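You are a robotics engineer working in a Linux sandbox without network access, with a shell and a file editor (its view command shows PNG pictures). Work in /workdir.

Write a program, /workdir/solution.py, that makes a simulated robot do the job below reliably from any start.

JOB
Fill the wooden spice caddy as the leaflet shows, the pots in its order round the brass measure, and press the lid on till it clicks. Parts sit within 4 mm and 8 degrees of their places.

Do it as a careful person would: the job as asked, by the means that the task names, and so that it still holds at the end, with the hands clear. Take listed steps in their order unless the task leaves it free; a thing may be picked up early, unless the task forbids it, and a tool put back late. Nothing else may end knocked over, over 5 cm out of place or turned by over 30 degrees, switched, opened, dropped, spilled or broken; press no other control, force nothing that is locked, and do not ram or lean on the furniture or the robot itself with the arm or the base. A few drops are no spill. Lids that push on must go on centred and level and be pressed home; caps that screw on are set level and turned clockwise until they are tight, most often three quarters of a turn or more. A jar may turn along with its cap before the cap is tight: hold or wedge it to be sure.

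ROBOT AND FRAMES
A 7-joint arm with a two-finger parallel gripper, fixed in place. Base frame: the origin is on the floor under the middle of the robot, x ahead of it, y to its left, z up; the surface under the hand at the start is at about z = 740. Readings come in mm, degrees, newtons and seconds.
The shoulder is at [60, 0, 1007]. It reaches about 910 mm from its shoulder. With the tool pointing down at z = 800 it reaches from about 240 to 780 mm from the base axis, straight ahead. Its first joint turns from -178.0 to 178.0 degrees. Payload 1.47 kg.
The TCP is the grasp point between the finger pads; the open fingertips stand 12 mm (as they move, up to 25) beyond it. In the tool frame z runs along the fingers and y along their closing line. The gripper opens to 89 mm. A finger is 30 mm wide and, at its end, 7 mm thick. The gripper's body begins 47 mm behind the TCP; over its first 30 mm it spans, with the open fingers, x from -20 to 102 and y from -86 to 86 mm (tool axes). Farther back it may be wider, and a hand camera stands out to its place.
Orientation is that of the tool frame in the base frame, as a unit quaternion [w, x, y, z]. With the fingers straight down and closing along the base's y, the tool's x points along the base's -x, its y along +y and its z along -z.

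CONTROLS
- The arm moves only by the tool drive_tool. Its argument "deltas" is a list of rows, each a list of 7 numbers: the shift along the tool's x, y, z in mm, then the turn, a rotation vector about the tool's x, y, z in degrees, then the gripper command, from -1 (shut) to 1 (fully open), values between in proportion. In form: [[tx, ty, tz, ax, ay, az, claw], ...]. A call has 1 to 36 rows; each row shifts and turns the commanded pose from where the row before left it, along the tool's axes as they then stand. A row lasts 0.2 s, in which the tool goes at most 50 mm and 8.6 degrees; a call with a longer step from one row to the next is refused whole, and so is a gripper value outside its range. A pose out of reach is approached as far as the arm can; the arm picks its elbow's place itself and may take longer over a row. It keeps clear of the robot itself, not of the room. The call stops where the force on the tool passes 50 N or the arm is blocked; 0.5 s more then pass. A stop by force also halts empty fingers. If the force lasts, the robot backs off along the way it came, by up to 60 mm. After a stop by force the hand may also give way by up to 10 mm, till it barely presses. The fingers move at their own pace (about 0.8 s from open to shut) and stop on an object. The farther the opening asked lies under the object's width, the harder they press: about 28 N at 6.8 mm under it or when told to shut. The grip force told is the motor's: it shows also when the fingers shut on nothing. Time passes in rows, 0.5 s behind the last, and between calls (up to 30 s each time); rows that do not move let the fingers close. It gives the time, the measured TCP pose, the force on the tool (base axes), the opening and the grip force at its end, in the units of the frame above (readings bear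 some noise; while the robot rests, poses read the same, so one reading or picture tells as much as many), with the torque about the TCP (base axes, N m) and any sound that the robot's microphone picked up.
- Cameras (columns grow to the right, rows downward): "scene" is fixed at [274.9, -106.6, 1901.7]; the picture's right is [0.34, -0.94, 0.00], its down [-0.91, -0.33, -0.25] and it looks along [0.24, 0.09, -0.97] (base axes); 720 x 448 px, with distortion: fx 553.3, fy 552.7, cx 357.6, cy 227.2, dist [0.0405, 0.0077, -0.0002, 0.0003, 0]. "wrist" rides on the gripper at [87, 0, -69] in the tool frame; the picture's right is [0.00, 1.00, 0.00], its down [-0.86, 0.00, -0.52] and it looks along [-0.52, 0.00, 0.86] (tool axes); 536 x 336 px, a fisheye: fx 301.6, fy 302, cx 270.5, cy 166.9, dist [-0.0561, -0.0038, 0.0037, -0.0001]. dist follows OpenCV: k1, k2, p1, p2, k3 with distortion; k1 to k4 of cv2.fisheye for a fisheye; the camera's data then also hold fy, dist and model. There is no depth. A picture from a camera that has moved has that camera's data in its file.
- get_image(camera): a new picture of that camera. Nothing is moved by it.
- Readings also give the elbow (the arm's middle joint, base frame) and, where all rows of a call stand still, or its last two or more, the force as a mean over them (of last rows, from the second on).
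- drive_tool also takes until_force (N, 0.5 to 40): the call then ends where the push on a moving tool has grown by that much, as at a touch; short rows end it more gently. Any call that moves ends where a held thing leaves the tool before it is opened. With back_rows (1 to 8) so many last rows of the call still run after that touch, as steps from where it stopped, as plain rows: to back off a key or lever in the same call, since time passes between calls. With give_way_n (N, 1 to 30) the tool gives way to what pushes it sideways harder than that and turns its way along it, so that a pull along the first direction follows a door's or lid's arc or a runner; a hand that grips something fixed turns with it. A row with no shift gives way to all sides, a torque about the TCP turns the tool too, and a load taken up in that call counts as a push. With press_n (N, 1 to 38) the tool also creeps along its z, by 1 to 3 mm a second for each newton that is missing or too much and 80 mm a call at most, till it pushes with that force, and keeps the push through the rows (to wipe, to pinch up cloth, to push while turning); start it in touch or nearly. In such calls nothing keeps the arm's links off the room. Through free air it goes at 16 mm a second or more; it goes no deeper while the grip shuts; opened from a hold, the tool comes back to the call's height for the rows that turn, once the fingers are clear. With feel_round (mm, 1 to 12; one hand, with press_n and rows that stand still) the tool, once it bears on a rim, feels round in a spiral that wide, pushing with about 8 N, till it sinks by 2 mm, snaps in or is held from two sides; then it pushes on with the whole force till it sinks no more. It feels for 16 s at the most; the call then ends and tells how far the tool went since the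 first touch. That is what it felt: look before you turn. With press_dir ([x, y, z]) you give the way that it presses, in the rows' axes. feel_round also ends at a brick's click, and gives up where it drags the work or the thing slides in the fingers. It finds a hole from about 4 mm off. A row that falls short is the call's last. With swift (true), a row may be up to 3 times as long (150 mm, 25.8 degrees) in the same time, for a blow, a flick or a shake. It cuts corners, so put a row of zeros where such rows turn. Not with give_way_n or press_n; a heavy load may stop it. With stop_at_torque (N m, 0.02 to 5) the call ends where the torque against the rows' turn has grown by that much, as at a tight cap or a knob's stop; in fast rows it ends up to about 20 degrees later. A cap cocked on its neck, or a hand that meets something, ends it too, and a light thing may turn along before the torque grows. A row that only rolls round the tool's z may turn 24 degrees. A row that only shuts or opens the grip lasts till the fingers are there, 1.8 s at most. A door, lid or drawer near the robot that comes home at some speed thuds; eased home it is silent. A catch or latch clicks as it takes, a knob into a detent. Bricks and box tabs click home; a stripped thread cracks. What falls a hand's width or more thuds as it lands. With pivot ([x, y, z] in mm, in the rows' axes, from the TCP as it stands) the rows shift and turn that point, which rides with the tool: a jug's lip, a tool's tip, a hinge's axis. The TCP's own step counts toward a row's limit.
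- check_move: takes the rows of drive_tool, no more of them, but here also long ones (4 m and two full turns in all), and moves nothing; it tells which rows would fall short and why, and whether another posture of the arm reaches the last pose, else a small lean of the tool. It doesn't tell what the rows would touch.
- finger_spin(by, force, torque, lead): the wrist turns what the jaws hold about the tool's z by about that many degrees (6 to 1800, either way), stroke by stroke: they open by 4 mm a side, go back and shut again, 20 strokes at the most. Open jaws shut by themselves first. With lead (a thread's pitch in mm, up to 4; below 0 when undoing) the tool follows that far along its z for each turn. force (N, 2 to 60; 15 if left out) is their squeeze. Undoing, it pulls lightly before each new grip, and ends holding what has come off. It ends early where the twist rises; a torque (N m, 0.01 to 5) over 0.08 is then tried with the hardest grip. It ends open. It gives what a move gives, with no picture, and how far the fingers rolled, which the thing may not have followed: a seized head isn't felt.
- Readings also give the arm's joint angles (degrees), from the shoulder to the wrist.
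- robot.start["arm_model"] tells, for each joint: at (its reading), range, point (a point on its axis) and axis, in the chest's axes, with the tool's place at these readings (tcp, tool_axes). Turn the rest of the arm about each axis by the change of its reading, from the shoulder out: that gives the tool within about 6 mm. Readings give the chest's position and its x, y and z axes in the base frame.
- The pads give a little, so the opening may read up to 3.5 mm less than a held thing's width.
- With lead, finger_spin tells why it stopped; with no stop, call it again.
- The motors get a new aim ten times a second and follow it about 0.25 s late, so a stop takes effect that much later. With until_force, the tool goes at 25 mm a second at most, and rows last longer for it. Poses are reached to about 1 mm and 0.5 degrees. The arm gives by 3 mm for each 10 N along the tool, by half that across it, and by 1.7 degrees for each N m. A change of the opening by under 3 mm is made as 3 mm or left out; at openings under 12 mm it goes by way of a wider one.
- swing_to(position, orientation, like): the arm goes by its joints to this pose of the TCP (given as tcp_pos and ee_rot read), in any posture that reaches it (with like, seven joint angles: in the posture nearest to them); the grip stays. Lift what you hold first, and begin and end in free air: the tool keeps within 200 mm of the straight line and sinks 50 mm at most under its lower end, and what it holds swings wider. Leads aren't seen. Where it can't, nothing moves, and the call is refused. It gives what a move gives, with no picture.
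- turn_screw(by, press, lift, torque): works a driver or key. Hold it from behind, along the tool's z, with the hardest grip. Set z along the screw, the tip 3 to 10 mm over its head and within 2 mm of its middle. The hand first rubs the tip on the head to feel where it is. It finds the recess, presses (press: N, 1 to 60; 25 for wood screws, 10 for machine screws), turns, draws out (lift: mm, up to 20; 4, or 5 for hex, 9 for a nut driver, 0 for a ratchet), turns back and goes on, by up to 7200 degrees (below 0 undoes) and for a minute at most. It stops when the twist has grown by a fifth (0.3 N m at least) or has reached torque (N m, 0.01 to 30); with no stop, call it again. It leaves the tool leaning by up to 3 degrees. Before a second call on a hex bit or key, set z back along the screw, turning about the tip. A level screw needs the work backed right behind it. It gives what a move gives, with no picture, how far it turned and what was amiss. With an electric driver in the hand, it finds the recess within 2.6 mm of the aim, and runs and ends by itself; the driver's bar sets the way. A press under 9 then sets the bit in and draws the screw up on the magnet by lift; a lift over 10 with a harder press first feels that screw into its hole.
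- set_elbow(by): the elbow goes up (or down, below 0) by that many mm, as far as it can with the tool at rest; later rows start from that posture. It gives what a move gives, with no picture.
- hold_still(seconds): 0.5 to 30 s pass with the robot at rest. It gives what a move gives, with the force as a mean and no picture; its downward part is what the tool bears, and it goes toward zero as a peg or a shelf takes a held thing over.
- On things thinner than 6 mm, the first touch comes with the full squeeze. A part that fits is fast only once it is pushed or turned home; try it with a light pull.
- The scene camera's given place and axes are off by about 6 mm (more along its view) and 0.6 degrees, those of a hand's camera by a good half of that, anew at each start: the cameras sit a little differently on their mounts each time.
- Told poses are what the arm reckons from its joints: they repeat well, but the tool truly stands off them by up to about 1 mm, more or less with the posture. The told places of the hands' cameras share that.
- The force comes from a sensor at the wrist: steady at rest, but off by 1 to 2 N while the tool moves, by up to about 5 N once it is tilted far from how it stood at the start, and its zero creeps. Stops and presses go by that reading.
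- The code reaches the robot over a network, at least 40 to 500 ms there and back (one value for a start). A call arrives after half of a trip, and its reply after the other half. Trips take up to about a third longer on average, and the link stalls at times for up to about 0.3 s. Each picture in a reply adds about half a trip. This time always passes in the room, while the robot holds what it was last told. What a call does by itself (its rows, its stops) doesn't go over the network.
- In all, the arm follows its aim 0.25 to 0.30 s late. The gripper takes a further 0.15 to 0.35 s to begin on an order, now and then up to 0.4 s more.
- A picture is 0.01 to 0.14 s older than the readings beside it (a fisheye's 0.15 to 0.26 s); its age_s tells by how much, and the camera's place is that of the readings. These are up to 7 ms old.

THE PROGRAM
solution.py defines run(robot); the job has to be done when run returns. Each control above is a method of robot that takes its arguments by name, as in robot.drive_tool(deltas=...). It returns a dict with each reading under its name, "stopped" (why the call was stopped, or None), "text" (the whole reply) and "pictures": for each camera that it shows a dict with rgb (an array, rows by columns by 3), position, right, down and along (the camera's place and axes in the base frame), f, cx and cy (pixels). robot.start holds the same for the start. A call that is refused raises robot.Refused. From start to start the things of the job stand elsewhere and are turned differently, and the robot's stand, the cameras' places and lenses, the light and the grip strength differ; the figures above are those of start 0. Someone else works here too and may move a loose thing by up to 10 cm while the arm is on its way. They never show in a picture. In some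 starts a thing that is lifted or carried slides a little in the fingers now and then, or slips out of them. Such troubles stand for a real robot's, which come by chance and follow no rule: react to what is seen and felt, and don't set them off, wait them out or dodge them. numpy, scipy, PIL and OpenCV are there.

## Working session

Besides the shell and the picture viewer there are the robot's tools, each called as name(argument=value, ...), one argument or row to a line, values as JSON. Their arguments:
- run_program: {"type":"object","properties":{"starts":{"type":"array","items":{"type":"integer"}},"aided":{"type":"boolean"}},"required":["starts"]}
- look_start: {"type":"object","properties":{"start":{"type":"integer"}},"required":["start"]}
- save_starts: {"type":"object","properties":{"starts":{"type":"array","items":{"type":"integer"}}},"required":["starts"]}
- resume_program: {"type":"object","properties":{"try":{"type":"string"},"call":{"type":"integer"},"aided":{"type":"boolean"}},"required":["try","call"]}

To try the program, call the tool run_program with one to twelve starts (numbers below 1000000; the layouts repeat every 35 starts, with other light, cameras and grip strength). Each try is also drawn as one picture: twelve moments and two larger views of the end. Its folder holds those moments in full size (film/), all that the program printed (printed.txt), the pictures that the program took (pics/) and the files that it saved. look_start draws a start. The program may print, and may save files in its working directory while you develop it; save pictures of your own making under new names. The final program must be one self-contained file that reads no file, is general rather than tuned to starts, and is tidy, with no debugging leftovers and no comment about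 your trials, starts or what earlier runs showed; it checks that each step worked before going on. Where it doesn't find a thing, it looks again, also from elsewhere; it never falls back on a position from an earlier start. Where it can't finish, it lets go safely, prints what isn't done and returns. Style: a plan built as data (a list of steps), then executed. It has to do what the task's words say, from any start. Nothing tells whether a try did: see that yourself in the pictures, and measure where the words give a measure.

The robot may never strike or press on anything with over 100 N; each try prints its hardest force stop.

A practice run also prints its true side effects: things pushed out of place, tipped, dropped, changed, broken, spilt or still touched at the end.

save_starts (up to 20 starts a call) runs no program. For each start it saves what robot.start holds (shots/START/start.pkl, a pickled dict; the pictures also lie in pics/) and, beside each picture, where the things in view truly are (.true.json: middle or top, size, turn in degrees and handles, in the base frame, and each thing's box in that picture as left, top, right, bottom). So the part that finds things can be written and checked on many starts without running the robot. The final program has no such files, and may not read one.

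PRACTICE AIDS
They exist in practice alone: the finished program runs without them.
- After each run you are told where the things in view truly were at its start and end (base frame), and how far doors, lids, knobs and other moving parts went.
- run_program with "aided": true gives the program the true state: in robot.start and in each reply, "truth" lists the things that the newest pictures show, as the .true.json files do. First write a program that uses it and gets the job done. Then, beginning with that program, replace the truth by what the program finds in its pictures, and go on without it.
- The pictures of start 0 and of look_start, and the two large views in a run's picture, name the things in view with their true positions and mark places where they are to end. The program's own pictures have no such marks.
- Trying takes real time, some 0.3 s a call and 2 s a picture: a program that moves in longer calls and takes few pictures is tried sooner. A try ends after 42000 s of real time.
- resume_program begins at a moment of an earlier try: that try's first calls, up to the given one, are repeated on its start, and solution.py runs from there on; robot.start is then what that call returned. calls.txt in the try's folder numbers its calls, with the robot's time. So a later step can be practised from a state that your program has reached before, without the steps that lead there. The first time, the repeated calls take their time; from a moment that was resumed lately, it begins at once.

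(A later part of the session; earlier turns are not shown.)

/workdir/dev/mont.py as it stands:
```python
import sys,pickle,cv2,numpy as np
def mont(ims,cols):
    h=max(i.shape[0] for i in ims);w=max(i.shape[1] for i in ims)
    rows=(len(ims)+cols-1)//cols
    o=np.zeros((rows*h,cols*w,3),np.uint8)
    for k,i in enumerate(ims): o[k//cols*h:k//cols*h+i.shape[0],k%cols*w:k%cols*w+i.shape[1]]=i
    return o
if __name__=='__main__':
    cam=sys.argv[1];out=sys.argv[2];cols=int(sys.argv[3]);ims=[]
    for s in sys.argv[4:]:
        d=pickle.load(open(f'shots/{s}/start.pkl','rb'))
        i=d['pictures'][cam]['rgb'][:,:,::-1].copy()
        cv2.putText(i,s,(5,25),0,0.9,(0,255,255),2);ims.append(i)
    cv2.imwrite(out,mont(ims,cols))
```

```bash
cd /workdir; cat src/b_see.py
```

```text
# ---------------------------------------------------------------- pictures

class Camera:
    """What is known of the wrist camera: the table's colour in it and its mounting error."""

    def __init__(self):
        self.table = None
        self.mount = np.zeros(6)


class View:
    """One wrist picture, in colours relative to the table, with the fingers masked out."""

    def __init__(self, picture, camera, opening):
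        self.lens, self.camera = picture, camera
        left, _, right = np.linalg.svd(np.array([picture[k] for k in ("right", "down", "along")]).T)
        self.axes, self.place = left @ right, np.array(picture["position"], float)
        self.tool_axes = self.axes @ (turn("y", -CAMERA_LEAN) @ turn("z", 90)).T
        self.tcp = self.place - self.tool_axes @ CAMERA_PLACE
        self.free = np.zeros(picture["rgb"].shape[:2], np.uint8)
        self.free[3:-3, 3:-3] = 1
        margin = 1.0 if camera.mount.any() else 5.0
        for box in hand_boxes(opening)[:8]:
            corners = np.array(list(product(*[(low - margin, high + margin) for low, high in box])))
            self.paint(self.free, self.tcp + corners @ self.tool_axes.T, 0)
        self.colour, self.field = self.relative_colours(picture["rgb"]), None

    def relative_colours(self, rgb):
        """A picture's colours less the table's tint and its local brightness."""
        red, green, blue = cv2.split(np.log(rgb.astype(np.float32) + 8))
        colour = np.dstack([(red + green + blue) / 3, red - green, green - blue])
        if self.camera.table is None:
            self.camera.table = np.median(colour[self.free > 0][:, 1:], axis=0)
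        colour[..., 1:] -= self.camera.table
        table = np.exp(-((colour[..., 1:] / 0.05) ** 2).sum(-1)) * self.free + 1e-3
        level = cv2.GaussianBlur(table * colour[..., 0], (0, 0), 30) / cv2.GaussianBlur(table, (0, 0), 30)
        colour[..., 0] -= level
        return colour

    @property
    def edge_field(self):
        """Each pixel's edge direction as (cos, sin) of its doubled angle, longest on sharp edges."""
        if self.field is None:
            dy, dx = np.gradient(cv2.GaussianBlur(self.colour * np.float32([1, 2, 2]), (0, 0), 0.8), axis=(0, 1))
            xx, yy, xy = (dx * dx).sum(-1), (dy * dy).sum(-1), (dx * dy).sum(-1)
            scale = self.free / (0.5 * (xx + yy) + cv2.GaussianBlur(xx + yy, (0, 0), 2.0) + 0.03 ** 2)
            self.field = np.dstack([(xx - yy) * scale, 2 * xy * scale]).astype(np.float32)
        return self.field

    def paint(self, mask, points, value):
        cv2.fillConvexPoly(mask, cv2.convexHull(self.pixels(points).round().astype(np.int32)), value)

    def without(self, bodies):
        """The same view with some convex bodies, each given by points, masked out."""
        view = copy(self)
        view.free, view.field = self.free.copy(), None
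        for points in bodies:
            view.paint(view.free, points, 0)
        return view

    def pixels(self, points, mount=None):
        """Where points in the base frame lie in the fisheye picture."""
        mount = self.camera.mount if mount is None else mount
        local = ((points - self.place) @ self.axes - mount[:3]) @ spin(mount[3:])
        across = np.hypot(local[..., 0], local[..., 1]) + 1e-9
        angle = np.minimum(np.arctan2(across, local[..., 2]), 1.4)
        scale = angle * np.polyval([*self.lens["dist"][::-1], 1.0], angle ** 2) / across
        focus, middle = (self.lens["f"], self.lens["fy"]), (self.lens["cx"], self.lens["cy"])
        return local[..., :2] * scale[..., None] * focus + middle

    def sample(self, pixels):
        """The colours at a two-dimensional array of pixels, and which of them can be seen."""
        pixels = pixels.astype(np.float32)
        return (cv2.remap(self.colour, pixels, None, cv2.INTER_CUBIC, borderMode=cv2.BORDER_REPLICATE),
                cv2.remap(self.free, pixels, None, cv2.INTER_NEAREST) > 0)

    def colours(self, points):
        return self.sample(self.pixels(points))

    def shows(self, place):
        return self.colours(circle(place, 20.0)[None, :, 0])[1].mean() > 0.7


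class Grid:
    """A level patch of the room on which pictures are laid out flat."""

    def __init__(self, middle, half_x, half_y, step):
        self.step = step
        self.points = np.stack(np.meshgrid(middle[0] + np.arange(-half_x, half_x + step, step),
                                           middle[1] + np.arange(-half_y, half_y + step, step),
                                           [0.0], indexing="ij"), -1)[:, :, 0]

    def cell(self, place):
        return tuple(np.round((place[:2] - self.points[0, 0, :2]) / self.step).astype(int))

    def beyond(self, place, radius):
        return np.linalg.norm(self.points[..., :2] - place[:2], axis=-1) > radius

    def flat(self, view, z):
        return view.colours(self.points + z * UP)

    def band(self, inner, outer):
        """A ring-shaped kernel that sums to one, and the direction of each of its cells."""
        cells = int(outer / self.step) + 1
        x, y = np.mgrid[-cells:cells + 1, -cells:cells + 1] * self.step
        radius = np.hypot(x, y)
        kernel = np.clip(np.minimum(radius - inner, outer - radius) / self.step + 0.5, 0, 1)
        return kernel / kernel.sum(), np.arctan2(y, x)

    def mean(self, values, inner, outer):
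        return convolve(values, self.band(inner, outer)[0])

    def roundness(self, views, z, inner, outer):
        """From 0 to 1: how well edges run round each cell between two radii, in all views."""
        kernel, angle = self.band(inner, outer)
        total, weight = 0.0, 0.25
        for view in views:
            colour, seen = self.flat(view, z)
            colour = cv2.GaussianBlur(colour * np.float32([1, 2, 2]), (0, 0), 0.8)
            dx, dy = np.gradient(colour, self.step, axis=(0, 1))
            xx, yy, xy = (dx * dx).sum(-1), (dy * dy).sum(-1), (dx * dy).sum(-1)
            scale = seen / (xx + yy + 0.03 ** 2)
            total = (total + convolve((xx - yy) * scale, kernel * np.cos(2 * angle))
                     + convolve(2 * xy * scale, kernel * np.sin(2 * angle)))
            weight = weight + convolve(seen, kernel)
        return total / weight

    def share(self, views, z, test):
        """From 0 to 1: in how many of the views that see a cell its colour passes a test."""
        flats = [self.flat(view, z) for view in views]
        return sum(test(colour) * seen for colour, seen in flats) / (sum(seen for _, seen in flats) + 0.01)

    def peaks(self, score, least, spacing, most):
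        score, found = score.copy(), []
        while len(found) < most and score.max() > least:
            place = self.points[np.unravel_index(score.argmax(), score.shape)]
            found.append((place, float(score.max())))
            score[~self.beyond(place, spacing)] = -np.inf
        return found


def convolve(values, kernel):
    return cv2.filter2D(values.astype(np.float32), -1, kernel.astype(np.float32),
                        borderType=cv2.BORDER_CONSTANT)


def crests(values):
    """The values at their local maxima, and zero elsewhere."""
    return values * (values >= cv2.dilate(values, np.ones((7, 7))))


def is_table(colour):
    return (abs(colour[..., 1]) < 0.06) & (abs(colour[..., 2]) < 0.11) & (abs(colour[..., 0]) < 0.4)


def is_walnut(colour):
    redness = colour[..., 1] - 0.6 * colour[..., 2]
    return (redness > 0.09) & (redness < 0.5) & (colour[..., 0] < 0.1)


def is_brass(colour):
    return (colour[..., 2] > 0.3) & (colour[..., 1] > -0.08) & (colour[..., 1] < 0.7 * colour[..., 2])


def is_paper(colour):
    return (colour[..., 2] < -0.1) & (colour[..., 1] < -0.04) & (colour[..., 0] > -0.25)


# ---------------------------------------------------------------- fitting circles to edges

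def circle(middle, radius, axes=np.eye(3), count=72):
    """A circle as an outline: its points and their tangents, stacked."""
    outward = heading(np.arange(count) * 360.0 / count) @ axes.T
    return np.stack([middle + radius * outward, np.cross(axes[:, 2], outward)], 1)


def cylinder(top, radius, bottom):
    """Points round both ends of an upright cylinder."""
    return np.concatenate([circle(middle, radius)[:, 0] for middle in (top, at_height(top, bottom))])


def outline_of(view, shape, top, axes=np.eye(3)):
    """The edges of a part as one view sees them; points that face away get no tangent."""
    axis, lines = axes[:, 2], []
    for edge in shape.edges:
        line = circle(top - edge.depth * axis, edge.radius, axes, 144 if edge.radius > 50 else 72)
        points, tangents = line[:, 0], line[:, 1]
        sight = unit(view.place - points)
        facing = {"top": sight @ axis, "wall": (sight * np.cross(tangents, axis)).sum(1), "base": -sight @ axis}
        shown = np.max([facing[face] for face in edge.faces], axis=0) > 0.18
        lines.append(np.stack([points + edge.bulge * unit(np.cross(tangents, sight)), tangents * shown[:, None]], 1))
    return np.concatenate(lines)


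def pixel_normals(view, outline, mount=None):
    """The pixels of an outline, and the unit vectors across it."""
    here = view.pixels(outline[:, 0], mount)
    along = view.pixels(outline[:, 0] + 0.1 * outline[:, 1], mount) - here
    return here, unit(along[:, ::-1] * [1, -1])


def edge_scores(view, outline, shifts, mount=None):
    """For each shift of an outline, how well it runs along edges in a view."""
    shown = outline[:, 1].any(1)
    if not shown.any():
        return np.zeros(len(shifts))
    outline = outline[shown]
    across, down = pixel_normals(view, outline, mount)[1].T
    pixels = view.pixels(outline[:, 0] + shifts[:, None], mount).astype(np.float32)
    field = cv2.remap(view.edge_field, pixels, None, cv2.INTER_LINEAR)
    return (field[..., 0] * (across ** 2 - down ** 2) + field[..., 1] * 2 * across * down).mean(1)


def agreement(view, outline, mount=None):
    """From 0 to 1: how well as much of an outline as can be seen runs along edges."""
    shown = outline[:, 1].any(1)
    seen = shown & view.sample(view.pixels(outline[None, :, 0], mount))[1][0]
    return edge_scores(view, outline, np.zeros((1, 3)), mount)[0] * shown.sum() / (seen.sum() + 10)


def find_edges(view, reach, outline, mount):
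    """The strongest colour step within reach of each point of an outline: pixel, normal, and whether found."""
    points, tangents = outline[:, 0], outline[:, 1]
    here, normal = pixel_normals(view, outline, mount)
    across = unit(np.cross(tangents, view.place - points))
    span = np.maximum(reach * abs(((view.pixels(points + across, mount) - here) * normal).sum(1)), 1.2)
    steps = np.arange(-span.max() - 2.5, span.max() + 2.5, 0.25)
    colour, seen = view.sample(here[:, None] + steps[:, None] * normal[:, None])
    slope = np.gradient(cv2.GaussianBlur(colour, (15, 1), 2.8), 0.25, axis=1)
    strength = np.linalg.norm(slope * [1, 2, 2], axis=-1)
    inside = abs(steps) <= span[:, None]
    peak = (strength >= np.roll(strength, 1, 1)) & (strength >= np.roll(strength, -1, 1)) & inside
    best = (strength * peak).argmax(1)
    found = (seen | ~inside).all(1) & tangents.any(1) & ((strength * peak).max(1) > 0.03)
    return here + steps[best][:, None] * normal, normal, found


def fit_edges(views, model, guess, spread, reaches):
    """Adjust numbers till model(numbers, index) = (outline, mount) lies on each view's edges.

    Returns the numbers and the outline's agreement with the edges.
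    """
    def cost(trial, edges, tolerance):
        gaps = []
        for index, (view, (pixel, normal, found)) in enumerate(zip(views, edges)):
            outline, mount = model(trial, index)
            gaps.append(((pixel - view.pixels(outline[:, 0], mount)) * normal).sum(1)[found])
        gaps = np.concatenate(gaps) / tolerance
        return np.r_[0.7 * np.sign(gaps) * np.sqrt(np.log1p(gaps ** 2)), (trial - guess) / spread]

    numbers = np.array(guess, float)
    for reach in reaches:
        edges = [find_edges(view, reach, *model(numbers, index)) for index, view in enumerate(views)]
        numbers = least_squares(cost, numbers, x_scale="jac", max_nfev=12, args=(edges, max(0.4, 0.3 * reach))).x
    return numbers, np.mean([agreement(view, *model(numbers, index)) for index, view in enumerate(views)])


# ---------------------------------------------------------------- finding the things

@dataclass(frozen=True)
class Caddy:
    """The middle of the caddy's top face and the direction of its first hole."""
    top: np.ndarray
    angle: float

    def hole(self, name):
        if name not in RING:
            return self.top
        return self.top + RING_RADIUS * heading(self.angle + RING.index(name) * 360.0 / len(RING))

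    def seat(self, name):
        """The top of a part when it is home."""
        return self.hole(name) + (SHAPES[name].height - SHAPES[name].overlap) * UP

    def outline(self, holes=FILLING):
        return np.reshape([circle(self.hole(name), POT_HOLE if name in RING else MEASURE_HOLE, count=48)
                           for name in holes], (-1, 2, 3))

    def emptiness(self, views, shape, place):
        """How well some views show an empty hole of a part's size at a place."""
        holes = [name for name in FILLING if SHAPES[name] is shape and apart(self.hole(name), place) < 20]
        return np.mean([agreement(view, self.outline(holes)) for view in views]) if holes else 0.0


def find_caddy(views, grid, angle=180.0, seated=()):
    """The caddy, roughly, with its first hole near a direction; None if it isn't seen."""
    z = TABLE + CADDY_HEIGHT
    wood = grid.share(views, z, is_walnut)
    disc = np.clip(grid.mean(wood, 0, 105) - 0.5 * grid.mean(wood, 125, 140), 0, 0.3) / 0.3
    empty = grid.roundness(views, z, POT_HOLE - 2.5, POT_HOLE + 2.5)
    full = grid.roundness(views, z + POT.height - HOLE_DEPTH, 18.5, 24.0) if seated else None
    best = (0.2, None)
    most = 180.0 if 0 < len(set(seated) & set(RING)) < len(RING) else 24.0
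    for trial in angle + np.arange(-most, most + 1, 2.0):
        shifts = np.round([Caddy(np.zeros(3), trial).hole(name)[:2] / grid.step for name in RING]).astype(int)
        score = disc * np.mean([np.roll(full if name in seated else empty, -shift, (0, 1))
                                for name, shift in zip(RING, shifts)], axis=0)
        for place, value in grid.peaks(score, best[0], 1, 1):
            best = (value, Caddy(place + z * UP, trial))
    return best[1]


def calibrate(views, caddy):
    """Fit the caddy and the camera's mounting error together to views from several sides."""
    def model(numbers, index):
        wobble = numbers[10 + 6 * index:16 + 6 * index]
        return Caddy(numbers[:3], numbers[3]).outline(), numbers[4:10] + wobble

    guess = np.r_[caddy.top, caddy.angle, np.zeros(6 + 6 * len(views))]
    spread = np.r_[20, 20, 0.7, 10, [3] * 3, [0.3] * 3, ([0.3] * 3 + [0.06] * 3) * len(views)]
    numbers, support = fit_edges(views, model, guess, spread, (9, 5, 2.5, 1.5))
    return Caddy(numbers[:3], numbers[3]), numbers[4:10], support


def find_leaflets(views, grid):
    """For each leaflet on the table, the middle of its foot and the way it leans back."""
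    paper = grid.share(views, TABLE, is_paper)
    table = grid.share(views, TABLE, is_table)
    cells = int((LEAFLET_WIDTH / 2 + 40) / grid.step)
    x, y = np.mgrid[-cells:cells + 1, -cells:cells + 1] * grid.step
    angles, scores = np.arange(-20.0, 21.0, 2.0), []
    for angle in angles:
        back, side = np.tensordot(turn("z", -angle)[:2, :2], [x, y], 1)
        within = abs(side) < LEAFLET_WIDTH / 2
        foot, before = within & (back > 0) & (back < 10), within & (back < 0) & (back > -10)
        beside = ~within & (abs(side) < LEAFLET_WIDTH / 2 + 30) & (back > 0) & (back < 10)
        step = foot / foot.sum() - before / before.sum()
        score = convolve(paper, step - 0.5 * beside / beside.sum()) - 0.2 * convolve(table, step)
        scores.append(score * (convolve(table, before / before.sum()) > 0.2))
    best = angles[np.argmax(scores, axis=0)]
    return [(place + TABLE * UP, float(best[grid.cell(place)]))
            for place, _ in grid.peaks(np.max(scores, axis=0), 0.5, LEAFLET_WIDTH, 3)]


def spice_misfit(view, top, axes=np.eye(3)):
    """How unlike each spice the window of a pot looks (0 to 9), or None where it is hidden."""
    disc = np.array([circle(top, radius, axes, 24)[:, 0] for radius in (4, 8, 11, 14, 16)])
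    colour, seen = view.colours(disc)
    if seen.mean() < 0.6:
        return None
    gaps = colour[..., None, :] - list(SPICES.values())
    gaps[..., 0] /= np.where(gaps[..., 0] < 0, 2.2, 1.0)
    misfit = np.minimum(((gaps / [0.2, 0.07, 0.12]) ** 2).sum(-1), 9)
    bead, _ = view.colours(circle(top, 21.0, axes)[None, :, 0])
    if np.median(bead[0, :, 0]) > 0.2:
        glare = colour[..., 0] > 0.25
        misfit[glare] = [1.5 if name == "white" else 3.0 for name in SPICES]
    return dict(zip(SPICES, misfit[seen].mean(0)))


def wrong_spice(name, view, top):
    """Whether a pot's window clearly shows another spice than the one named."""
    misfit = spice_misfit(view, top) if name in RING else None
    LOG('spice', name, misfit)
    return bool(misfit) and misfit[name] > min(misfit.values()) + 2


def find_pots(views, grid, clear, expected):
    """The tops of the pots seen in the clear part of a grid; `expected` maps names to places or None."""
    z = TABLE + POT.height
    score = grid.roundness(views, z, 18.5, 24.0) - np.maximum(grid.roundness(views, z, 3.0, 9.0), 0)
    tops, costs = [], []
    for place, value in grid.peaks(score * clear, 0.25, 40, 25):
        misfits = [misfit for misfit in (spice_misfit(view, place + z * UP) for view in views) if misfit]
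        if misfits:
            tops.append(place + z * UP)
            costs.append([np.median([misfit[name] for misfit in misfits]) + 10 * max(0.0, 0.55 - value)
                          + surprise(place, known) for name, known in expected.items()])
    if not tops or not expected:
        return {}
    costs = np.minimum(costs, 4.0)
    return {list(expected)[j]: tops[i] for i, j in zip(*linear_sum_assignment(costs)) if costs[i, j] < 4.0}


def surprise(place, known):
    """What it costs to take a thing at a place for the one last seen at another."""
    if known is None:
        return 0.0
    return -1.5 if apart(place, known) < 10 else 0.0 if apart(place, known) < MOVED_AT_MOST else np.inf


def find_measure(views, grid, clear):
    """The top of the measure in the clear part of a grid, or None."""
    z = TABLE + MEASURE.height
    brass = grid.share(views, z, is_brass)
    dark = grid.share(views, z, lambda colour: colour[..., 0] < -0.4)
    blob = grid.mean(np.maximum(brass, 0.6 * dark), 0, 14) - grid.mean(brass, 18, 21)
    score = blob * np.minimum(grid.mean(brass, 0, 19), 0.3) / 0.3 * grid.roundness(views, z, 13.5, 17.0)
    return next((place + z * UP for place, _ in grid.peaks(score * clear, 0.08, 1, 1)), None)


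def find_lid(views, grid, clear):
    """The top of the lid's knob in the clear part of a grid, or None."""
    z = TABLE + LID_WALL
    wood = grid.share(views, z, is_walnut)
    score = (grid.mean(wood, 98, 107) - 0.5 * grid.mean(wood, 35, 65)) * grid.roundness(views, z, 95, 110)
    return next((place + (TABLE + LID.height) * UP for place, _ in grid.peaks(score * clear, 0.12, 1, 1)), None)


def lattice(directions, spans, steps):
    """Shifts that fill a box whose sides run along some directions."""
    ticks = [step * np.arange(-round(span / step), round(span / step) + 1) for span, step in zip(spans, steps)]
    return np.array(list(product(*ticks))) @ np.array(directions)


def fit_standing(view, shape, top, span=4.0):
    """Refine the place of an upright part; also tells how well its edges fit."""
    shifts = lattice(np.eye(3)[:2], (span, span), (0.4, 0.4))
    top = top + shifts[edge_scores(view, outline_of(view, shape, top), shifts).argmax()]
    return fit_edges([view], lambda numbers, _: (outline_of(view, shape, numbers), None),
                     top, np.array([2, 2, 0.1]), (0.8, 0.5))


def fit_held(view, shape, top, lean, span=8.0):
    """Find a held part near a place and a lean about the fingers' closing line."""
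    closing = view.tool_axes[:, 1]
    sight = unit(top - view.place)
    shifts = lattice([sight, np.cross(sight, closing), closing], (span, span, 0.6), (1.5, 0.5, 0.6))
    unlikely = abs(shifts) @ [0.012, 0.012, 0.002]

    def model(numbers, _):
        return outline_of(view, shape, numbers[:3], spin(numbers[3] * closing)), None

    options = []
    for angle in lean + np.arange(-1.5 * span, 1.5 * span + 1, 1.5 if shape is LID else 3.0):
        scores = edge_scores(view, model(np.r_[top, angle], 0)[0], shifts) - unlikely - 0.002 * abs(angle - lean)
        options.append((scores.max(), *(top + shifts[scores.argmax()]), angle))
    numbers, support = fit_edges([view], model, np.array(max(options)[1:]), np.array([2, 2, 2, 3]), (0.8, 0.5, 0.5))
    return numbers[:3], numbers[3], support


def fit_caddy(view, caddy, seated):
    """Refine the caddy's place on its empty holes and on the rims of the parts in the others."""
    empty = [name for name in FILLING if name not in seated]
    rims = {name: SHAPES[name].rim for name in FILLING if name in seated}
    covered = np.zeros_like(view.free)
    for name in rims:
        view.paint(covered, cylinder(caddy.seat(name), SHAPES[name].radius + 1, caddy.top[2]), 1)
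    column, row = view.pixels(caddy.outline(empty)[:, 0]).round().astype(int).T
    shown = covered[row.clip(0, len(covered) - 1), column.clip(0, covered.shape[1] - 1)] == 0

    def model(numbers, _):
        trial = Caddy(numbers[:3], numbers[3])
        parts = [outline_of(view, shape, trial.seat(name) + [*play, 0.0])
                 for (name, shape), play in zip(rims.items(), numbers[4:].reshape(-1, 2))]
        return np.concatenate([trial.outline(empty)[shown], *parts]), None

    guess = np.r_[caddy.top, caddy.angle, np.zeros(2 * len(rims))]
    shifts = lattice(np.eye(3)[:2], (6, 6), (0.5, 0.5))
    guess[:3] += shifts[edge_scores(view, model(guess, 0)[0], shifts).argmax()]
    spread = np.r_[2, 2, 0.1, 0.5, [0.4] * 2 * len(rims)]
    numbers, support = fit_edges([view], model, guess, spread, (1.5, 0.9))
    return Caddy(numbers[:3], numbers[3]), support


# ---------------------------------------------------------------- parts that may have fallen

@dataclass(frozen=True)
class Rest:
    """How a part rests: its top leans toward yaw, by 90 degrees if it lies on its side."""
    middle: np.ndarray
    yaw: float
    lean: float

    @property
    def axes(self):
        return turn("z", self.yaw) @ turn("y", self.lean)

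    def pointing(self, axis):
        return replace(self, yaw=np.degrees(np.arctan2(axis[1], axis[0])),
                       lean=np.degrees(np.arctan2(np.hypot(axis[0], axis[1]), axis[2])))

    def stands(self, shape):
        """Whether the part is upright on the table."""
        return self.lean < 4 and self.middle[2] < TABLE + shape.height / 2 + 8

    def outline(self, view, shape):
        """All edges of a part that rests so, and both flanks of a plain wall."""
        axis = self.axes[:, 2]
        whole = replace(shape, edges=shape.edges + shape.base_edges)
        edges = outline_of(view, whole, self.middle + shape.height / 2 * axis, self.axes)
        aside = np.cross(axis, unit(view.place - self.middle))
        if shape is LID or np.linalg.norm(aside) < 0.35:
            axis = np.zeros(3)
        flanks = [(self.middle + along * shape.height * axis + side * shape.radius * unit(aside), axis)
                  for side, along in product((-1, 1), np.linspace(-0.45, 0.45, 16))]
        return np.concatenate([edges, flanks])

    def best_shifted(self, views, shape, shifts, every=1):
        """This rest, shifted to where its outline runs best along edges, and its score there."""
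        scores = np.mean([edge_scores(view, self.outline(view, shape)[::every], shifts) for view in views], axis=0)
        return replace(self, middle=self.middle + shifts[scores.argmax()]), scores.max()

    def fitted(self, views, shape, reaches):
        """This rest with its place and lean adjusted to the edges, and how well they agree."""
        def adjusted(numbers):
            return replace(self, middle=numbers[:3]).pointing(self.axes @ spin([*numbers[3:], 0])[:, 2])

        numbers, support = fit_edges(views, lambda trial, i: (adjusted(trial).outline(views[i], shape), None),
                                     np.r_[self.middle, 0, 0], np.array([4, 4, 4, 8, 8]), reaches)
        return adjusted(numbers), support

    def cup_evidence(self, view):
        """From -1 to 1: whether the measure's deep red inside shows at this top, or at the other end."""
        axis = self.axes[:, 2]
        facing = unit(view.place - self.middle) @ axis
        end = self.middle + np.sign(facing) * MEASURE.height / 2 * axis
        colour, seen = view.colours(np.array([circle(end, radius, self.axes, 24)[:, 0] for radius in (4, 8, 11)]))
        if not 0.35 < abs(facing) < 0.9 or seen.mean() < 0.6:
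            return 0.0
        return np.sign(facing) * np.clip((np.median(colour[seen] @ [0, 1, -0.15]) - 0.22) / 0.1, -1, 1)


def nearest_views(views, place):
    views = sorted(views, key=lambda view: (not view.shows(place), apart(view.place, place)))
    return [view for view in views[:3] if view.shows(place)] or views[:1]


def find_on_table(views, shape, place, span):
    """The likeliest way in which a pot or the measure stands or lies near a place, and how well that fits."""
    views, options = nearest_views(views, place), []
    shifts = lattice(np.eye(3)[:2], (span, span), (span / 7, span / 7))
    for yaw, lean in [(0, 0), (0, 180), *product(range(0, 360, 6), [90])]:
        middle = at_height(place, TABLE + (shape.radius if lean == 90 else shape.height / 2))
        rest, score = Rest(middle, yaw, lean).best_shifted(views, shape, shifts)
        evidence = sum(rest.cup_evidence(view) for view in views) if shape is MEASURE else 0.0
        options.append((rest, score * (1 + 0.12 * (lean == 0) + 0.25 * np.clip(evidence, -1, 1))))
    return best_fit(options)


def find_askew(views, shape, place, span):
    """The likeliest rest, at any lean, of a part that may have come down on the caddy, and how well that fits."""
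    views, options = nearest_views(views, place), []
    step, most, every, reaches = (6, 24, 4, (5, 2.5, 1.2)) if shape is LID else (15, 180, 2, (2.5, 1.2))
    shifts = lattice(np.eye(3), (span, span, min(span, shape.height / 4)), [min(span / 2, every + 2)] * 3)
    for lean in range(0, most + 1, step):
        for yaw in np.linspace(0, 360, max(1, round(360 * np.sin(np.radians(lean)) / step)), endpoint=False):
            options.append(Rest(place, yaw, lean).best_shifted(views, shape, shifts, every))
    options.sort(key=lambda option: -option[1])
    return best_fit(rest.fitted(views, shape, reaches) for rest, _ in options[:5])


def best_fit(fits):
    return max(fits, key=lambda fit: fit[1])
```

```bash
cd /workdir; for f in t35 t36 t38 x9 x10 exp hook ends; do echo "#### $f"; cat dev/$f.py; done; diff src_v5/d_plan.py src/d_plan.py; diff src_v5/e_job.py src/e_job.py
```

```text
#### t35
from t11 import *
import re
from multiprocessing import Pool
LEAF={}
for d in sorted(glob.glob('../runs/0*_start*/log.txt')):
    n=int(d.split('start')[1].split('/')[0])%35; L=open(d).read().splitlines()
    l=[l for l in L if ' loose ' in l]
    if not l: continue
    LL=[(np.array(a.split(),float),float(b)) for a,b in re.findall(r'\(\[([^\]]*)\] (\S+?)\)',l[0].split('}')[1])]
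    cal=np.array(re.search(r'\(\[(.*?)\] (\S+)\)',[l for l in L if ' calib ' in l][0])[1].split(),float)
    if LL: LEAF[n]=[min(LL,key=lambda x:apart(x[0],cal))]
ORDER=('measure','beige','black','green','white','brown','red','yellow','lid')
def leaf_gap(t,p):
    back,side,_=(p-t.leaflets[0][0])@turn('z',t.leaflets[0][1])
    return np.hypot(max(-back,0),max(abs(side)-210,0)),back
def case(a):
    s,seed=a; rng=np.random.default_rng(seed*100+s); t=layout(s); t.leaflets=LEAF.get(s,t.leaflets)
    k=rng.integers(9); n=ORDER[k]
    for m in ORDER[:k]: t.loose.pop(m); t.seated.append(m)
    for _ in range(200):
        p=t.loose[n]+rng.uniform(40,100)*heading(rng.uniform(0,360)); R=SHAPES[n].radius
        if min(apart(p,q)-r for q,r in t.posts((n,)))-R>12 and leaf_gap(t,p)[0]-R>12 and apart(p,SHOULDER)<890 and p[0]>290+R: break
    else: return None
    t.loose[n]=p; d=Dry(t); lg=leaf_gap(t,p); q=p.copy()
    try: d.take(n); ok=True
    except Setback as e: ok=False
    return s,seed,n,q[:2].round(),round(apart(q,SHOULDER)),round(lg[0]-R),round(lg[1]),ok,' '.join(d.o)
if __name__=='__main__':
    print(len(LEAF))
    R=[r for r in Pool(2).map(case,[(s,k) for s in range(35) for k in range(int(sys.argv[1]))],5) if r]
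    print(len(R),'fail',sum(not r[7] for r in R))
    for r in R:
        if not r[7]: print(*r)
#### t36
from t35 import *
def case2(a):
    s,seed=a; rng=np.random.default_rng(seed*100+s+7); t=layout(s); t.leaflets=LEAF.get(s,t.leaflets)
    k=rng.integers(8); n=ORDER[k]
    for m in ORDER[:k]: t.loose.pop(m); t.seated.append(m)
    for _ in range(200):
        share=rng.choice([0,rng.uniform(0,1)])
        p=t.loose[n]*(1-share)+share*t.caddy.seat(n)+rng.uniform(0,60)*heading(rng.uniform(0,360)); R=SHAPES[n].radius
        if min(apart(p,q)-r for q,r in t.posts((n,)))-R>6 and leaf_gap(t,p)[0]-R>6 and p[0]>290+R: break
    else: return None
    t.forget(n,p); rest=Rest(at_height(p,740+R),rng.uniform(0,360),90); r0=rest; o=[]; ok=False
    for _ in range(4):
        try: m=t.plan_righting(n,rest)
        except Setback as e: break
        rest=replace(m.result(rest),middle=at_height(m.spot,740+R)); o.append('t%d>%d lean %d;'%(m.pick.tilt,m.down.tilt,rest.lean))
        if rest.lean<45: ok=True; break
        rest=replace(rest,lean=90 if rest.lean<135 else 180)
    return s,seed,n,p[:2].round(),'r',round(apart(p,SHOULDER)),'yaw',round(wrap(r0.yaw-bearing(p))),'leaf',round(leaf_gap(t,p)[0]-R),'post',round(min(apart(p,q)-r for q,r in t.posts((n,)))-R),ok,' '.join(o)
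if __name__=='__main__':
    R=[r for r in Pool(2).map(case2,[(s,k) for s in range(35) for k in range(int(sys.argv[1]))],5) if r]
    print(len(R),'fail',sum(not r[-2] for r in R), 'moves',np.bincount([r[-1].count(';') for r in R]))
    for r in R:
        if not r[-2]: print(*r)
#### t38
from t35 import *
import _sol
C=[(33,'white',836,253),(3,'white',895,307),(4,'white',872,179),(13,'white',919,227),(16,'yellow',821,170),(16,'yellow',916,179),(17,'white',823,254),(18,'brown',895,268),(27,'green',837,352),(29,'brown',878,147),(30,'black',894,220),(30,'black',835,195),(32,'green',878,331),(34,'white',884,188),
(16,'yellow',866,184),(1,'white',869,322),(22,'green',908,132),(29,'brown',911,190),(20,'brown',900,217),(9,'white',876,-49),(7,'white',873,-93),(15,'green',819,-118),(10,'white',844,235),(11,'black',846,45),(18,'brown',848,273),(4,'white',822,259)]
for s,n,x,y in C:
    t=layout(s); t.leaflets=LEAF[s]
    for m in ORDER[:ORDER.index(n)]: t.loose.pop(m); t.seated.append(m)
    top=np.array([x,y,782.]); t.loose[n]=top; goal=t.free_spots(n,top)[0]
    g=t.plan_grasp(n,goal,STRETCHED) or t.plan_grasp(n,goal,SNUG)
    if not g: print(s,n,'none'); continue
    p=g.pose(POT,top,g.pick_yaw)
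    c=lambda p,o: round(clearance(p.place+hand_points(o)@p.axes.T,[],t.leaflets),1)
    print(s,n,'tilt',g.tilt,'play',g.play,'off %d'%(g.pick_yaw-bearing(top)),'grip',c(p,46+2*g.play),'pre',c(p.shifted(45*UP),46+2*g.play),'look',c(p.shifted(70*UP),89.),'backed',[c(p.shifted(70*UP-b*p.axes[:,2]),89.) for b in(20,40)])
#### x9


# sabotage: the real program, but some carries drop their part
_real_run = run
_state = {'n': 0, 'done': set()}
_real_carry = Job.carry
def _carry(job, top, yaw):
    arm, table, name = job.arm, job.table, job.hold.name
    rng = _state.setdefault('rng', np.random.default_rng(int(abs(table.caddy.top[0] * 1000 + table.caddy.top[1] * 77))))
    if 'victims' not in _state: _state['victims'] = {*rng.choice(FILLING, 3, replace=False), 'lid'}
    if name in _state['victims'] and name not in _state['done'] and apart(top, table.caddy.seat(name)) < 1:
        hover = job.hold.pose(at_height(top, CARRY_HEIGHT + SHAPES[name].height), yaw)
        arm.move(arm.pose.at_height(hover.place[2]), 20)
        _state['done'].add(name)
        steps = arm.steps(hover, 35)[:36]
        n = len(steps) - 1; sh = np.linspace(0, 1, n + 1); sh = sh ** 2 * (3 - 2 * sh)
        where = [arm.pose.toward(hover, s).place for s in sh]
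        near = [k for k in range(n + 1) if apart(where[k], table.caddy.top) < (230 if name == 'lid' else 120)]
        far = [k for k in near if apart(where[k], hover.place) > 15]
        k = int(rng.choice(far if far and rng.random() < 0.8 else near))
        wide = 2 * (job.hold.width + 8) / FULL_OPENING - 1
        arm.call("drive_tool", deltas=[[*map(float, s), -1.0 if j < k - 1 else wide] for j, s in enumerate(steps[:k + 4])])
        arm.opening = job.hold.width + 8; arm.adopt()
        r = arm.call("hold_still", seconds=1.0)
        t = [t for t in arm.call("get_image", camera="scene").get('truth', []) if name in t['name'].split()[:1] + t['name'].split()[-1:]]
        LOG('drop', name, k, n, *[(t['centre'], t['tilt'], 'middle', apart(t['centre'], table.caddy.top), 'seat', apart(t['centre'], top)) for t in t[:1]])
        raise Setback('dropped on purpose')
    _real_carry(job, top, yaw)
Job.carry = _carry
#### x10


FORCE=[8]
def run(robot):
    job=Job(robot); job.survey(); t=job.table; arm=job.arm
    def truth(name):
        for cam in('wrist','scene'):
            T=[x for x in arm.call("get_image", camera=cam).get('truth', []) if name in x['name'].split()[:1] + x['name'].split()[-1:]]
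            if T: return np.array(T[0]['centre']),T[0]['tilt'],T[0]['yaw']
    far=sorted(RING,key=lambda n:-apart(t.loose[n],SHOULDER))
    for name,force in zip(far[:1]+['lid'],(8,5,8)):
        FORCE[0]=force; p=t.loose[name]
        try:
            job.slide(name,p); job.travel(overview(p,330)); r=truth(name)
            LOG('RESULT',name,force,r[0]-p,r[1]); t.loose[name]=t.standing(name,r[0])
        except Setback as e: LOG('SETBACK',e)
    FORCE[0]=8
    for name,yaw in zip(far[-4:],(30,60,90,-60)):
        try:
            p=t.loose[name]; spot=t.free_spots(name,SHOULDER+640*heading(bearing(t.caddy.top)+22))[0]
            best=cheapest([t.reach_for(name,p-21*UP,bearing(p)+o,-30,62) for o in range(-60,61,20)])[1]
            job.travel(t.approach(best)); job.close_on(name,best,46,8)
            down=t.reach_for(name,at_height(spot,TABLE+24),bearing(spot)+yaw,58,52)[1]
            job.hold=Hold(name,46,(spot-down.place)@down.axes,58); arm.move(best.shifted(70*UP),20); job.put_down(spot,down.yaw)
            job.travel(overview(spot,330)); r=truth(name); LOG('LAID',name,yaw,r); t.forget(name,r[0])
            job.slide(name,r[0]); job.travel(overview(spot,330)); q=truth(name)
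            LOG('RESULT lying',name,yaw,q[0]-r[0],q[1],q[2]-r[2]); t.loose[name]=t.standing(name,q[0])
        except Setback as e:
            LOG('SETBACK',e)
            with suppress(Setback): job.recover()
#### exp
import sys,glob
src=''.join(open(f).read() for f in sorted(glob.glob('/workdir/src/*.py')))+open(sys.argv[1]).read()+open('/workdir/dev/hook.py').read()
open('/workdir/solution.py','w').write(src)
#### hook


import pickle as _pickle, traceback as _tb
np.set_printoptions(suppress=True, precision=2, linewidth=400, legacy='1.25')
_calls = []; _log = []
def _fmt(x):
    if isinstance(x, (float, np.floating)): return '%.2f' % x
    if isinstance(x, (tuple, list)): return '(' + ' '.join(map(_fmt, x)) + ')'
    if isinstance(x, dict): return '{' + ' '.join(k + ':' + _fmt(v) for k, v in x.items()) + '}'
    if hasattr(x, '__dataclass_fields__'): return _fmt([getattr(x, k) for k in x.__dataclass_fields__])
    return str(x)
def LOG(*a):
    _log.append('#%d ' % len(_calls) + ' '.join(map(_fmt, a)))
class _Proxy:
    def __init__(s, r): s._r = r; s.start = r.start; s.Refused = r.Refused
    def __getattr__(s, n):
        def f(**k):
            try: r = getattr(s._r, n)(**k)
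            except s._r.Refused as e:
                _calls.append((n, k, {'refused': str(e)})); LOG('REFUSED', n, e); raise
            _calls.append((n, k, r))
            if r.get('stopped') and 'changed by as much' not in r['stopped']: LOG('STOP', r['stopped'])
            if r.get('heard'): LOG('HEARD', r['heard'])
            return r
        return f
_run = run
def run(robot):
    try: _run(_Proxy(robot))
    except Exception: _tb.print_exc(file=__import__('sys').stdout); LOG('CRASH', _tb.format_exc())
    finally:
        _pickle.dump((robot.start, _calls), open('calls.pkl', 'wb')); open('log.txt', 'w').write('\n'.join(_log) + '\n')
#### ends
# end truth copied from the run replies: caddy x y yaw | yellow red white green black beige brown measure lid (x y)
import numpy as np,sys
for l in open('/workdir/dev/ends.txt'):
    v=np.array(l.split(),float); c=v[1:3]; yaw=v[3]; P=v[4:].reshape(9,2)-c
    a0=yaw-90+360/7*np.arange(7); H=71.7*np.c_[np.cos(np.radians(a0)),np.sin(np.radians(a0))]
    k=np.linalg.norm(H-P[0],axis=1).argmin()
    e=np.r_[np.linalg.norm(P[:7]-np.roll(H,-k,0),axis=1),np.linalg.norm(P[7:],axis=1)]
    print(int(v[0]),'worst pot %.1f measure %.1f lid %.1f'%(e[:7].max(),e[7],e[8]))
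5,6c5
< LOOK_RISE = 70.0
< PAD_BITE = 9.0
---
> LOOK_RISE, SLIDE_LENGTH = 70.0, 70.0
18c17,20
<     """How a part is taken: the tool's tilt, how far under its top, and the yaws at both ends."""
---
>     """How a part is taken, and the tool's yaws where it is picked up and set down.
> 
>     The pads touch it `drop` under its top and end `bite` beyond there; open, they clear it by `play`.
>     """
20a23,24
>     bite: float = 9.0
>     play: float = PICK_PLAY
26c30
<         reach = fingertip(2 * shape.grip_radius) - PAD_BITE
---
>         reach = fingertip(2 * shape.grip_radius) - self.bite
29a34,40
> def grasps(most_tilt, **fingers):
>     return [Grasp(tilt, drop, **fingers) for tilt, drop in product(np.arange(0.0, most_tilt + 1, 5), (9.0, 4.0))]
> 
> 
> UPRIGHT, LEANING, STRETCHED, SNUG = grasps(20), grasps(30), grasps(65), grasps(65, bite=4.5, play=PLACE_PLAY)
> 
> 
138a150,157
>     def approach(self, pose):
>         """A pose over a grip from which to look at it, drawn back where the open hand would graze a leaflet."""
>         for back in (0, 20, 40):
>             above = pose.shifted(LOOK_RISE * UP - back * pose.axes[:, 2])
>             if clearance(above.place + hand_points(FULL_OPENING) @ above.axes.T, [], self.leaflets) > 10:
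>                 break
>         return above
> 
155,156c174,175
<     def plan_grasp(self, name, goal, most_tilt, without=()):
<         """The easiest grasp that takes a loose part to a goal, or None."""
---
>     def plan_grasp(self, name, goal, options, without=()):
>         """The easiest of some grasps that takes a loose part to a goal, or None."""
158,160c177,179
<         for tilt, drop in product(np.arange(0.0, most_tilt + 1, 5), (9.0, 4.0)):
<             grasp, cost = Grasp(tilt, drop), tilt / 2 + 9.0 - drop
<             for top, play, end in ((self.loose[name], PICK_PLAY, "pick_yaw"), (goal, PLACE_PLAY, "place_yaw")):
---
>         for grasp in options:
>             cost = grasp.tilt / 2 + 9.0 - grasp.drop
>             for top, play, end in ((self.loose[name], grasp.play, "pick_yaw"), (goal, PLACE_PLAY, "place_yaw")):
177c196
<                 range(0, 360, 30), (BACK_TILT, -20, -10, 0, 15, 30, 45),
---
>                 range(0, 360, 30), (BACK_TILT, -20, -10, 0, 15, 30, 45, 55, 65),
210a230,246
> 
>     def plan_slide(self, name, place):
>         """A pose with the shut fingertips on top of a part, and a free way along which to slide it nearer."""
>         shape, side, best = SHAPES[name], bearing(place), (np.inf, None, None)
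>         touch = at_height(place, TABLE + LID_WALL) + (-85.0 if shape is LID else 6.0) * heading(side)
>         foot = circle(at_height(place, TABLE + 14), shape.radius)[:, 0]
>         for veer, offset, tilt in product(range(-75, 76, 15), range(-60, 61, 15), (20, 35, 50, 65)):
>             way, pose = -SLIDE_LENGTH * heading(side + veer), Pose(touch, side + offset, tilt)
>             pose = pose.shifted(pose.axes @ [15.0, 0.0, -fingertip(0.0)])
>             swept = np.concatenate([foot + share * way for share in (0.3, 0.6, 1.0)])
>             room = clearance(swept, self.posts((name,)), self.leaflets)
>             if room > 2:
>                 strain = sum(self.strain(pose.shifted(share * way), 0.0, (name,)) for share in (0, 1))
>                 best = cheapest([best, (strain - 2 * room + (abs(veer) + abs(offset) / 3 + tilt) / 10, pose, way)])
>         if best[1] is None:
>             raise Setback(f"{title(name)} can't be reached")
>         return best[1:]
205c205
<     def close_on(self, name, pose, width, play=PICK_PLAY):
---
>     def close_on(self, name, pose, width, play):
208c208
<         arm.opening = width + 2 * play
---
>         arm.grip(width + 2 * play)
210c210
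<         if arm.feel_way(-45, 6):
---
>         if arm.feel_way(-45 * UP, 6):
222c222
<         view = self.look(grasp.pose(shape, expected, grasp.pick_yaw).shifted(LOOK_RISE * UP))
---
>         view = self.look(table.approach(grasp.pose(shape, expected, grasp.pick_yaw)))
232c232
<         if apart(top, expected) > 12 or table.strain(pose, width + 2 * PICK_PLAY, (name,)) == np.inf:
---
>         if apart(top, expected) > 12 or table.strain(pose, width + 2 * grasp.play, (name,)) == np.inf:
234c234
<         self.close_on(name, pose, width)
---
>         self.close_on(name, pose, width, grasp.play)
240c240
<             self.arm.grip(width + 2 * PICK_PLAY)
---
>             self.arm.grip(width + 2 * grasp.play)
277c277
<         arm.feel_way(down.place[2] - arm.pose.place[2] - 10, 4)
---
>         arm.feel_way((down.place[2] - arm.pose.place[2] - 10) * UP, 4)
291a292,309
>     def slide(self, name, place):
>         """Draw a part that can't be gripped where it is toward the robot, with the fingertips on its top."""
>         arm, table = self.arm, self.table
>         pose, way = table.plan_slide(name, place)
>         LOG('slide', name, place, pose, way)
>         self.travel(table.approach(pose))
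>         arm.grip(0.0)
>         arm.move(pose.shifted(15 * UP), 20)
>         table.forget(name, place)
>         if arm.feel_way(-27 * UP, 3):
>             LOG('touch', arm.place - pose.place, arm.state['wrist_force'])
>             arm.press(6)
>             LOG('pressed', arm.place - pose.place, arm.state['wrist_force'])
>             stopped = arm.feel_way(way, 12)
>             LOG('slid', stopped, arm.place - pose.place, arm.state['wrist_force'])
>             table.forget(name, place + arm.place - pose.place)
>         arm.move(arm.pose.shifted(LOOK_RISE * UP), 20)
> 
296,297c314,315
<         for goal in goals:
<             grasp = table.plan_grasp(name, goal, 65)
---
>         for options, goal in product((STRETCHED, SNUG), goals):
>             grasp = table.plan_grasp(name, goal, options)
304c322
<             if not away and any(table.plan_grasp(name, goal, 65, (other,)) for goal in goals):
---
>             if not away and any(table.plan_grasp(name, goal, SNUG, (other,)) for goal in goals):
314c332
<         self.travel(move.pick.shifted(LOOK_RISE * UP))
---
>         self.travel(self.table.approach(move.pick))
324,325c342,343
<         for most_tilt in (20, 30, 30, 30):
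<             grasp = table.plan_grasp(name, table.caddy.seat(name), most_tilt)
---
>         for options in (UPRIGHT, LEANING, LEANING, LEANING):
>             grasp = table.plan_grasp(name, table.caddy.seat(name), options)
343c361
<         arm.feel_way(-overlap - 12, 4)
---
>         arm.feel_way(-(overlap + 12) * UP, 4)
408c426
<         arm.feel_way(-22, 4)
---
>         arm.feel_way(-22 * UP, 4)
448c466
<                 arm.feel_way(TABLE + 25 - arm.place[2], 4)
---
>                 arm.feel_way((TABLE + 25 - arm.place[2]) * UP, 4)
```

```bash
cd /workdir; cat dev/t11.py; cat dev/lib.py | head -40; cp -r src src_v6_slide_unwired
```

```text
from lib import *
import json
LF={}
for d in glob.glob('/workdir/runs/007_*'):
    for l in pickle.load(open(d+'/explore.pkl','rb')):
        for t in l['truth']:
            if t['name']=='spice caddy leaflet': LF[int(d.split('start')[1])]=t
LF[22]={'centre':[930,-146],'yaw':-90}
def layout(s):
    T={}
    for c in('scene','wrist'):
        for t in json.load(open(f'/workdir/shots/{s}/pics/000_{c}.true.json'))['things']:
            T[short(t['name'])]=t
            if t['name']=='spice caddy leaflet': LF[s]=t
    j=Table()
    j.caddy=Caddy(np.r_[T['caddy']['centre'][:2],774.],180+(T['caddy']['yaw']+90+25.7)%(360/7)-25.7)
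    j.loose={n:np.r_[T[n]['centre'][:2],T[n]['foot_top_z'][1]] for n in SHAPES}
    j.leaflets=[(np.array([LF[s]['centre'][0]-96.5,LF[s]['centre'][1],740]),LF[s]['yaw']+90)] if s in LF else [(np.array([max(787,j.caddy.top[0]+129),j.caddy.top[1]-20,740]),0)]
    j.bare=((ROOM.points[...,0]>290)&(ROOM.points[...,1]<330)).astype(float)
    return j
class Dry(Job):
    def __init__(s,t): s.table=t; s.o=[]
    def pick(s,name,g): s.o.append('%s(%d,%d)'%(name,g.tilt,g.pick_yaw-bearing(s.table.loose[name]))) if g.tilt>10 else 0; s.n=name; del s.table.loose[name]
    def put_down(s,top,yaw): s.table.loose[s.n]=top; s.o.append('>')
if __name__=='__main__':
  for s in map(int,sys.argv[1:]) if sys.argv[1:] else range(35):
    j=layout(s); t0=time.time(); d=Dry(j)
    for n in('measure','beige','black','green','white','brown','red','yellow','lid'):
        try: d.take(n)
        except Setback as e: d.o.append('FAIL '+str(e)); j.loose.pop(n,0)
        j.seated.append(n)
    print(s,'' if s in LF else '?',*d.o,round(time.time()-t0,1))
import sys,glob,pickle,time,os
import numpy as np
np.set_printoptions(suppress=True,precision=2,linewidth=200)
sys.path.insert(0,'/workdir/dev')
src=''.join(open(f).read() for f in sorted(glob.glob('/workdir/src/*.py')))
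open('/workdir/dev/_sol.py','w').write(src)
from _sol import *
import _sol
from mont import mont
def short(n): return n.split()[0] if 'pot' in n else n.split()[-1]
_sol.LOG=lambda *a:None
```

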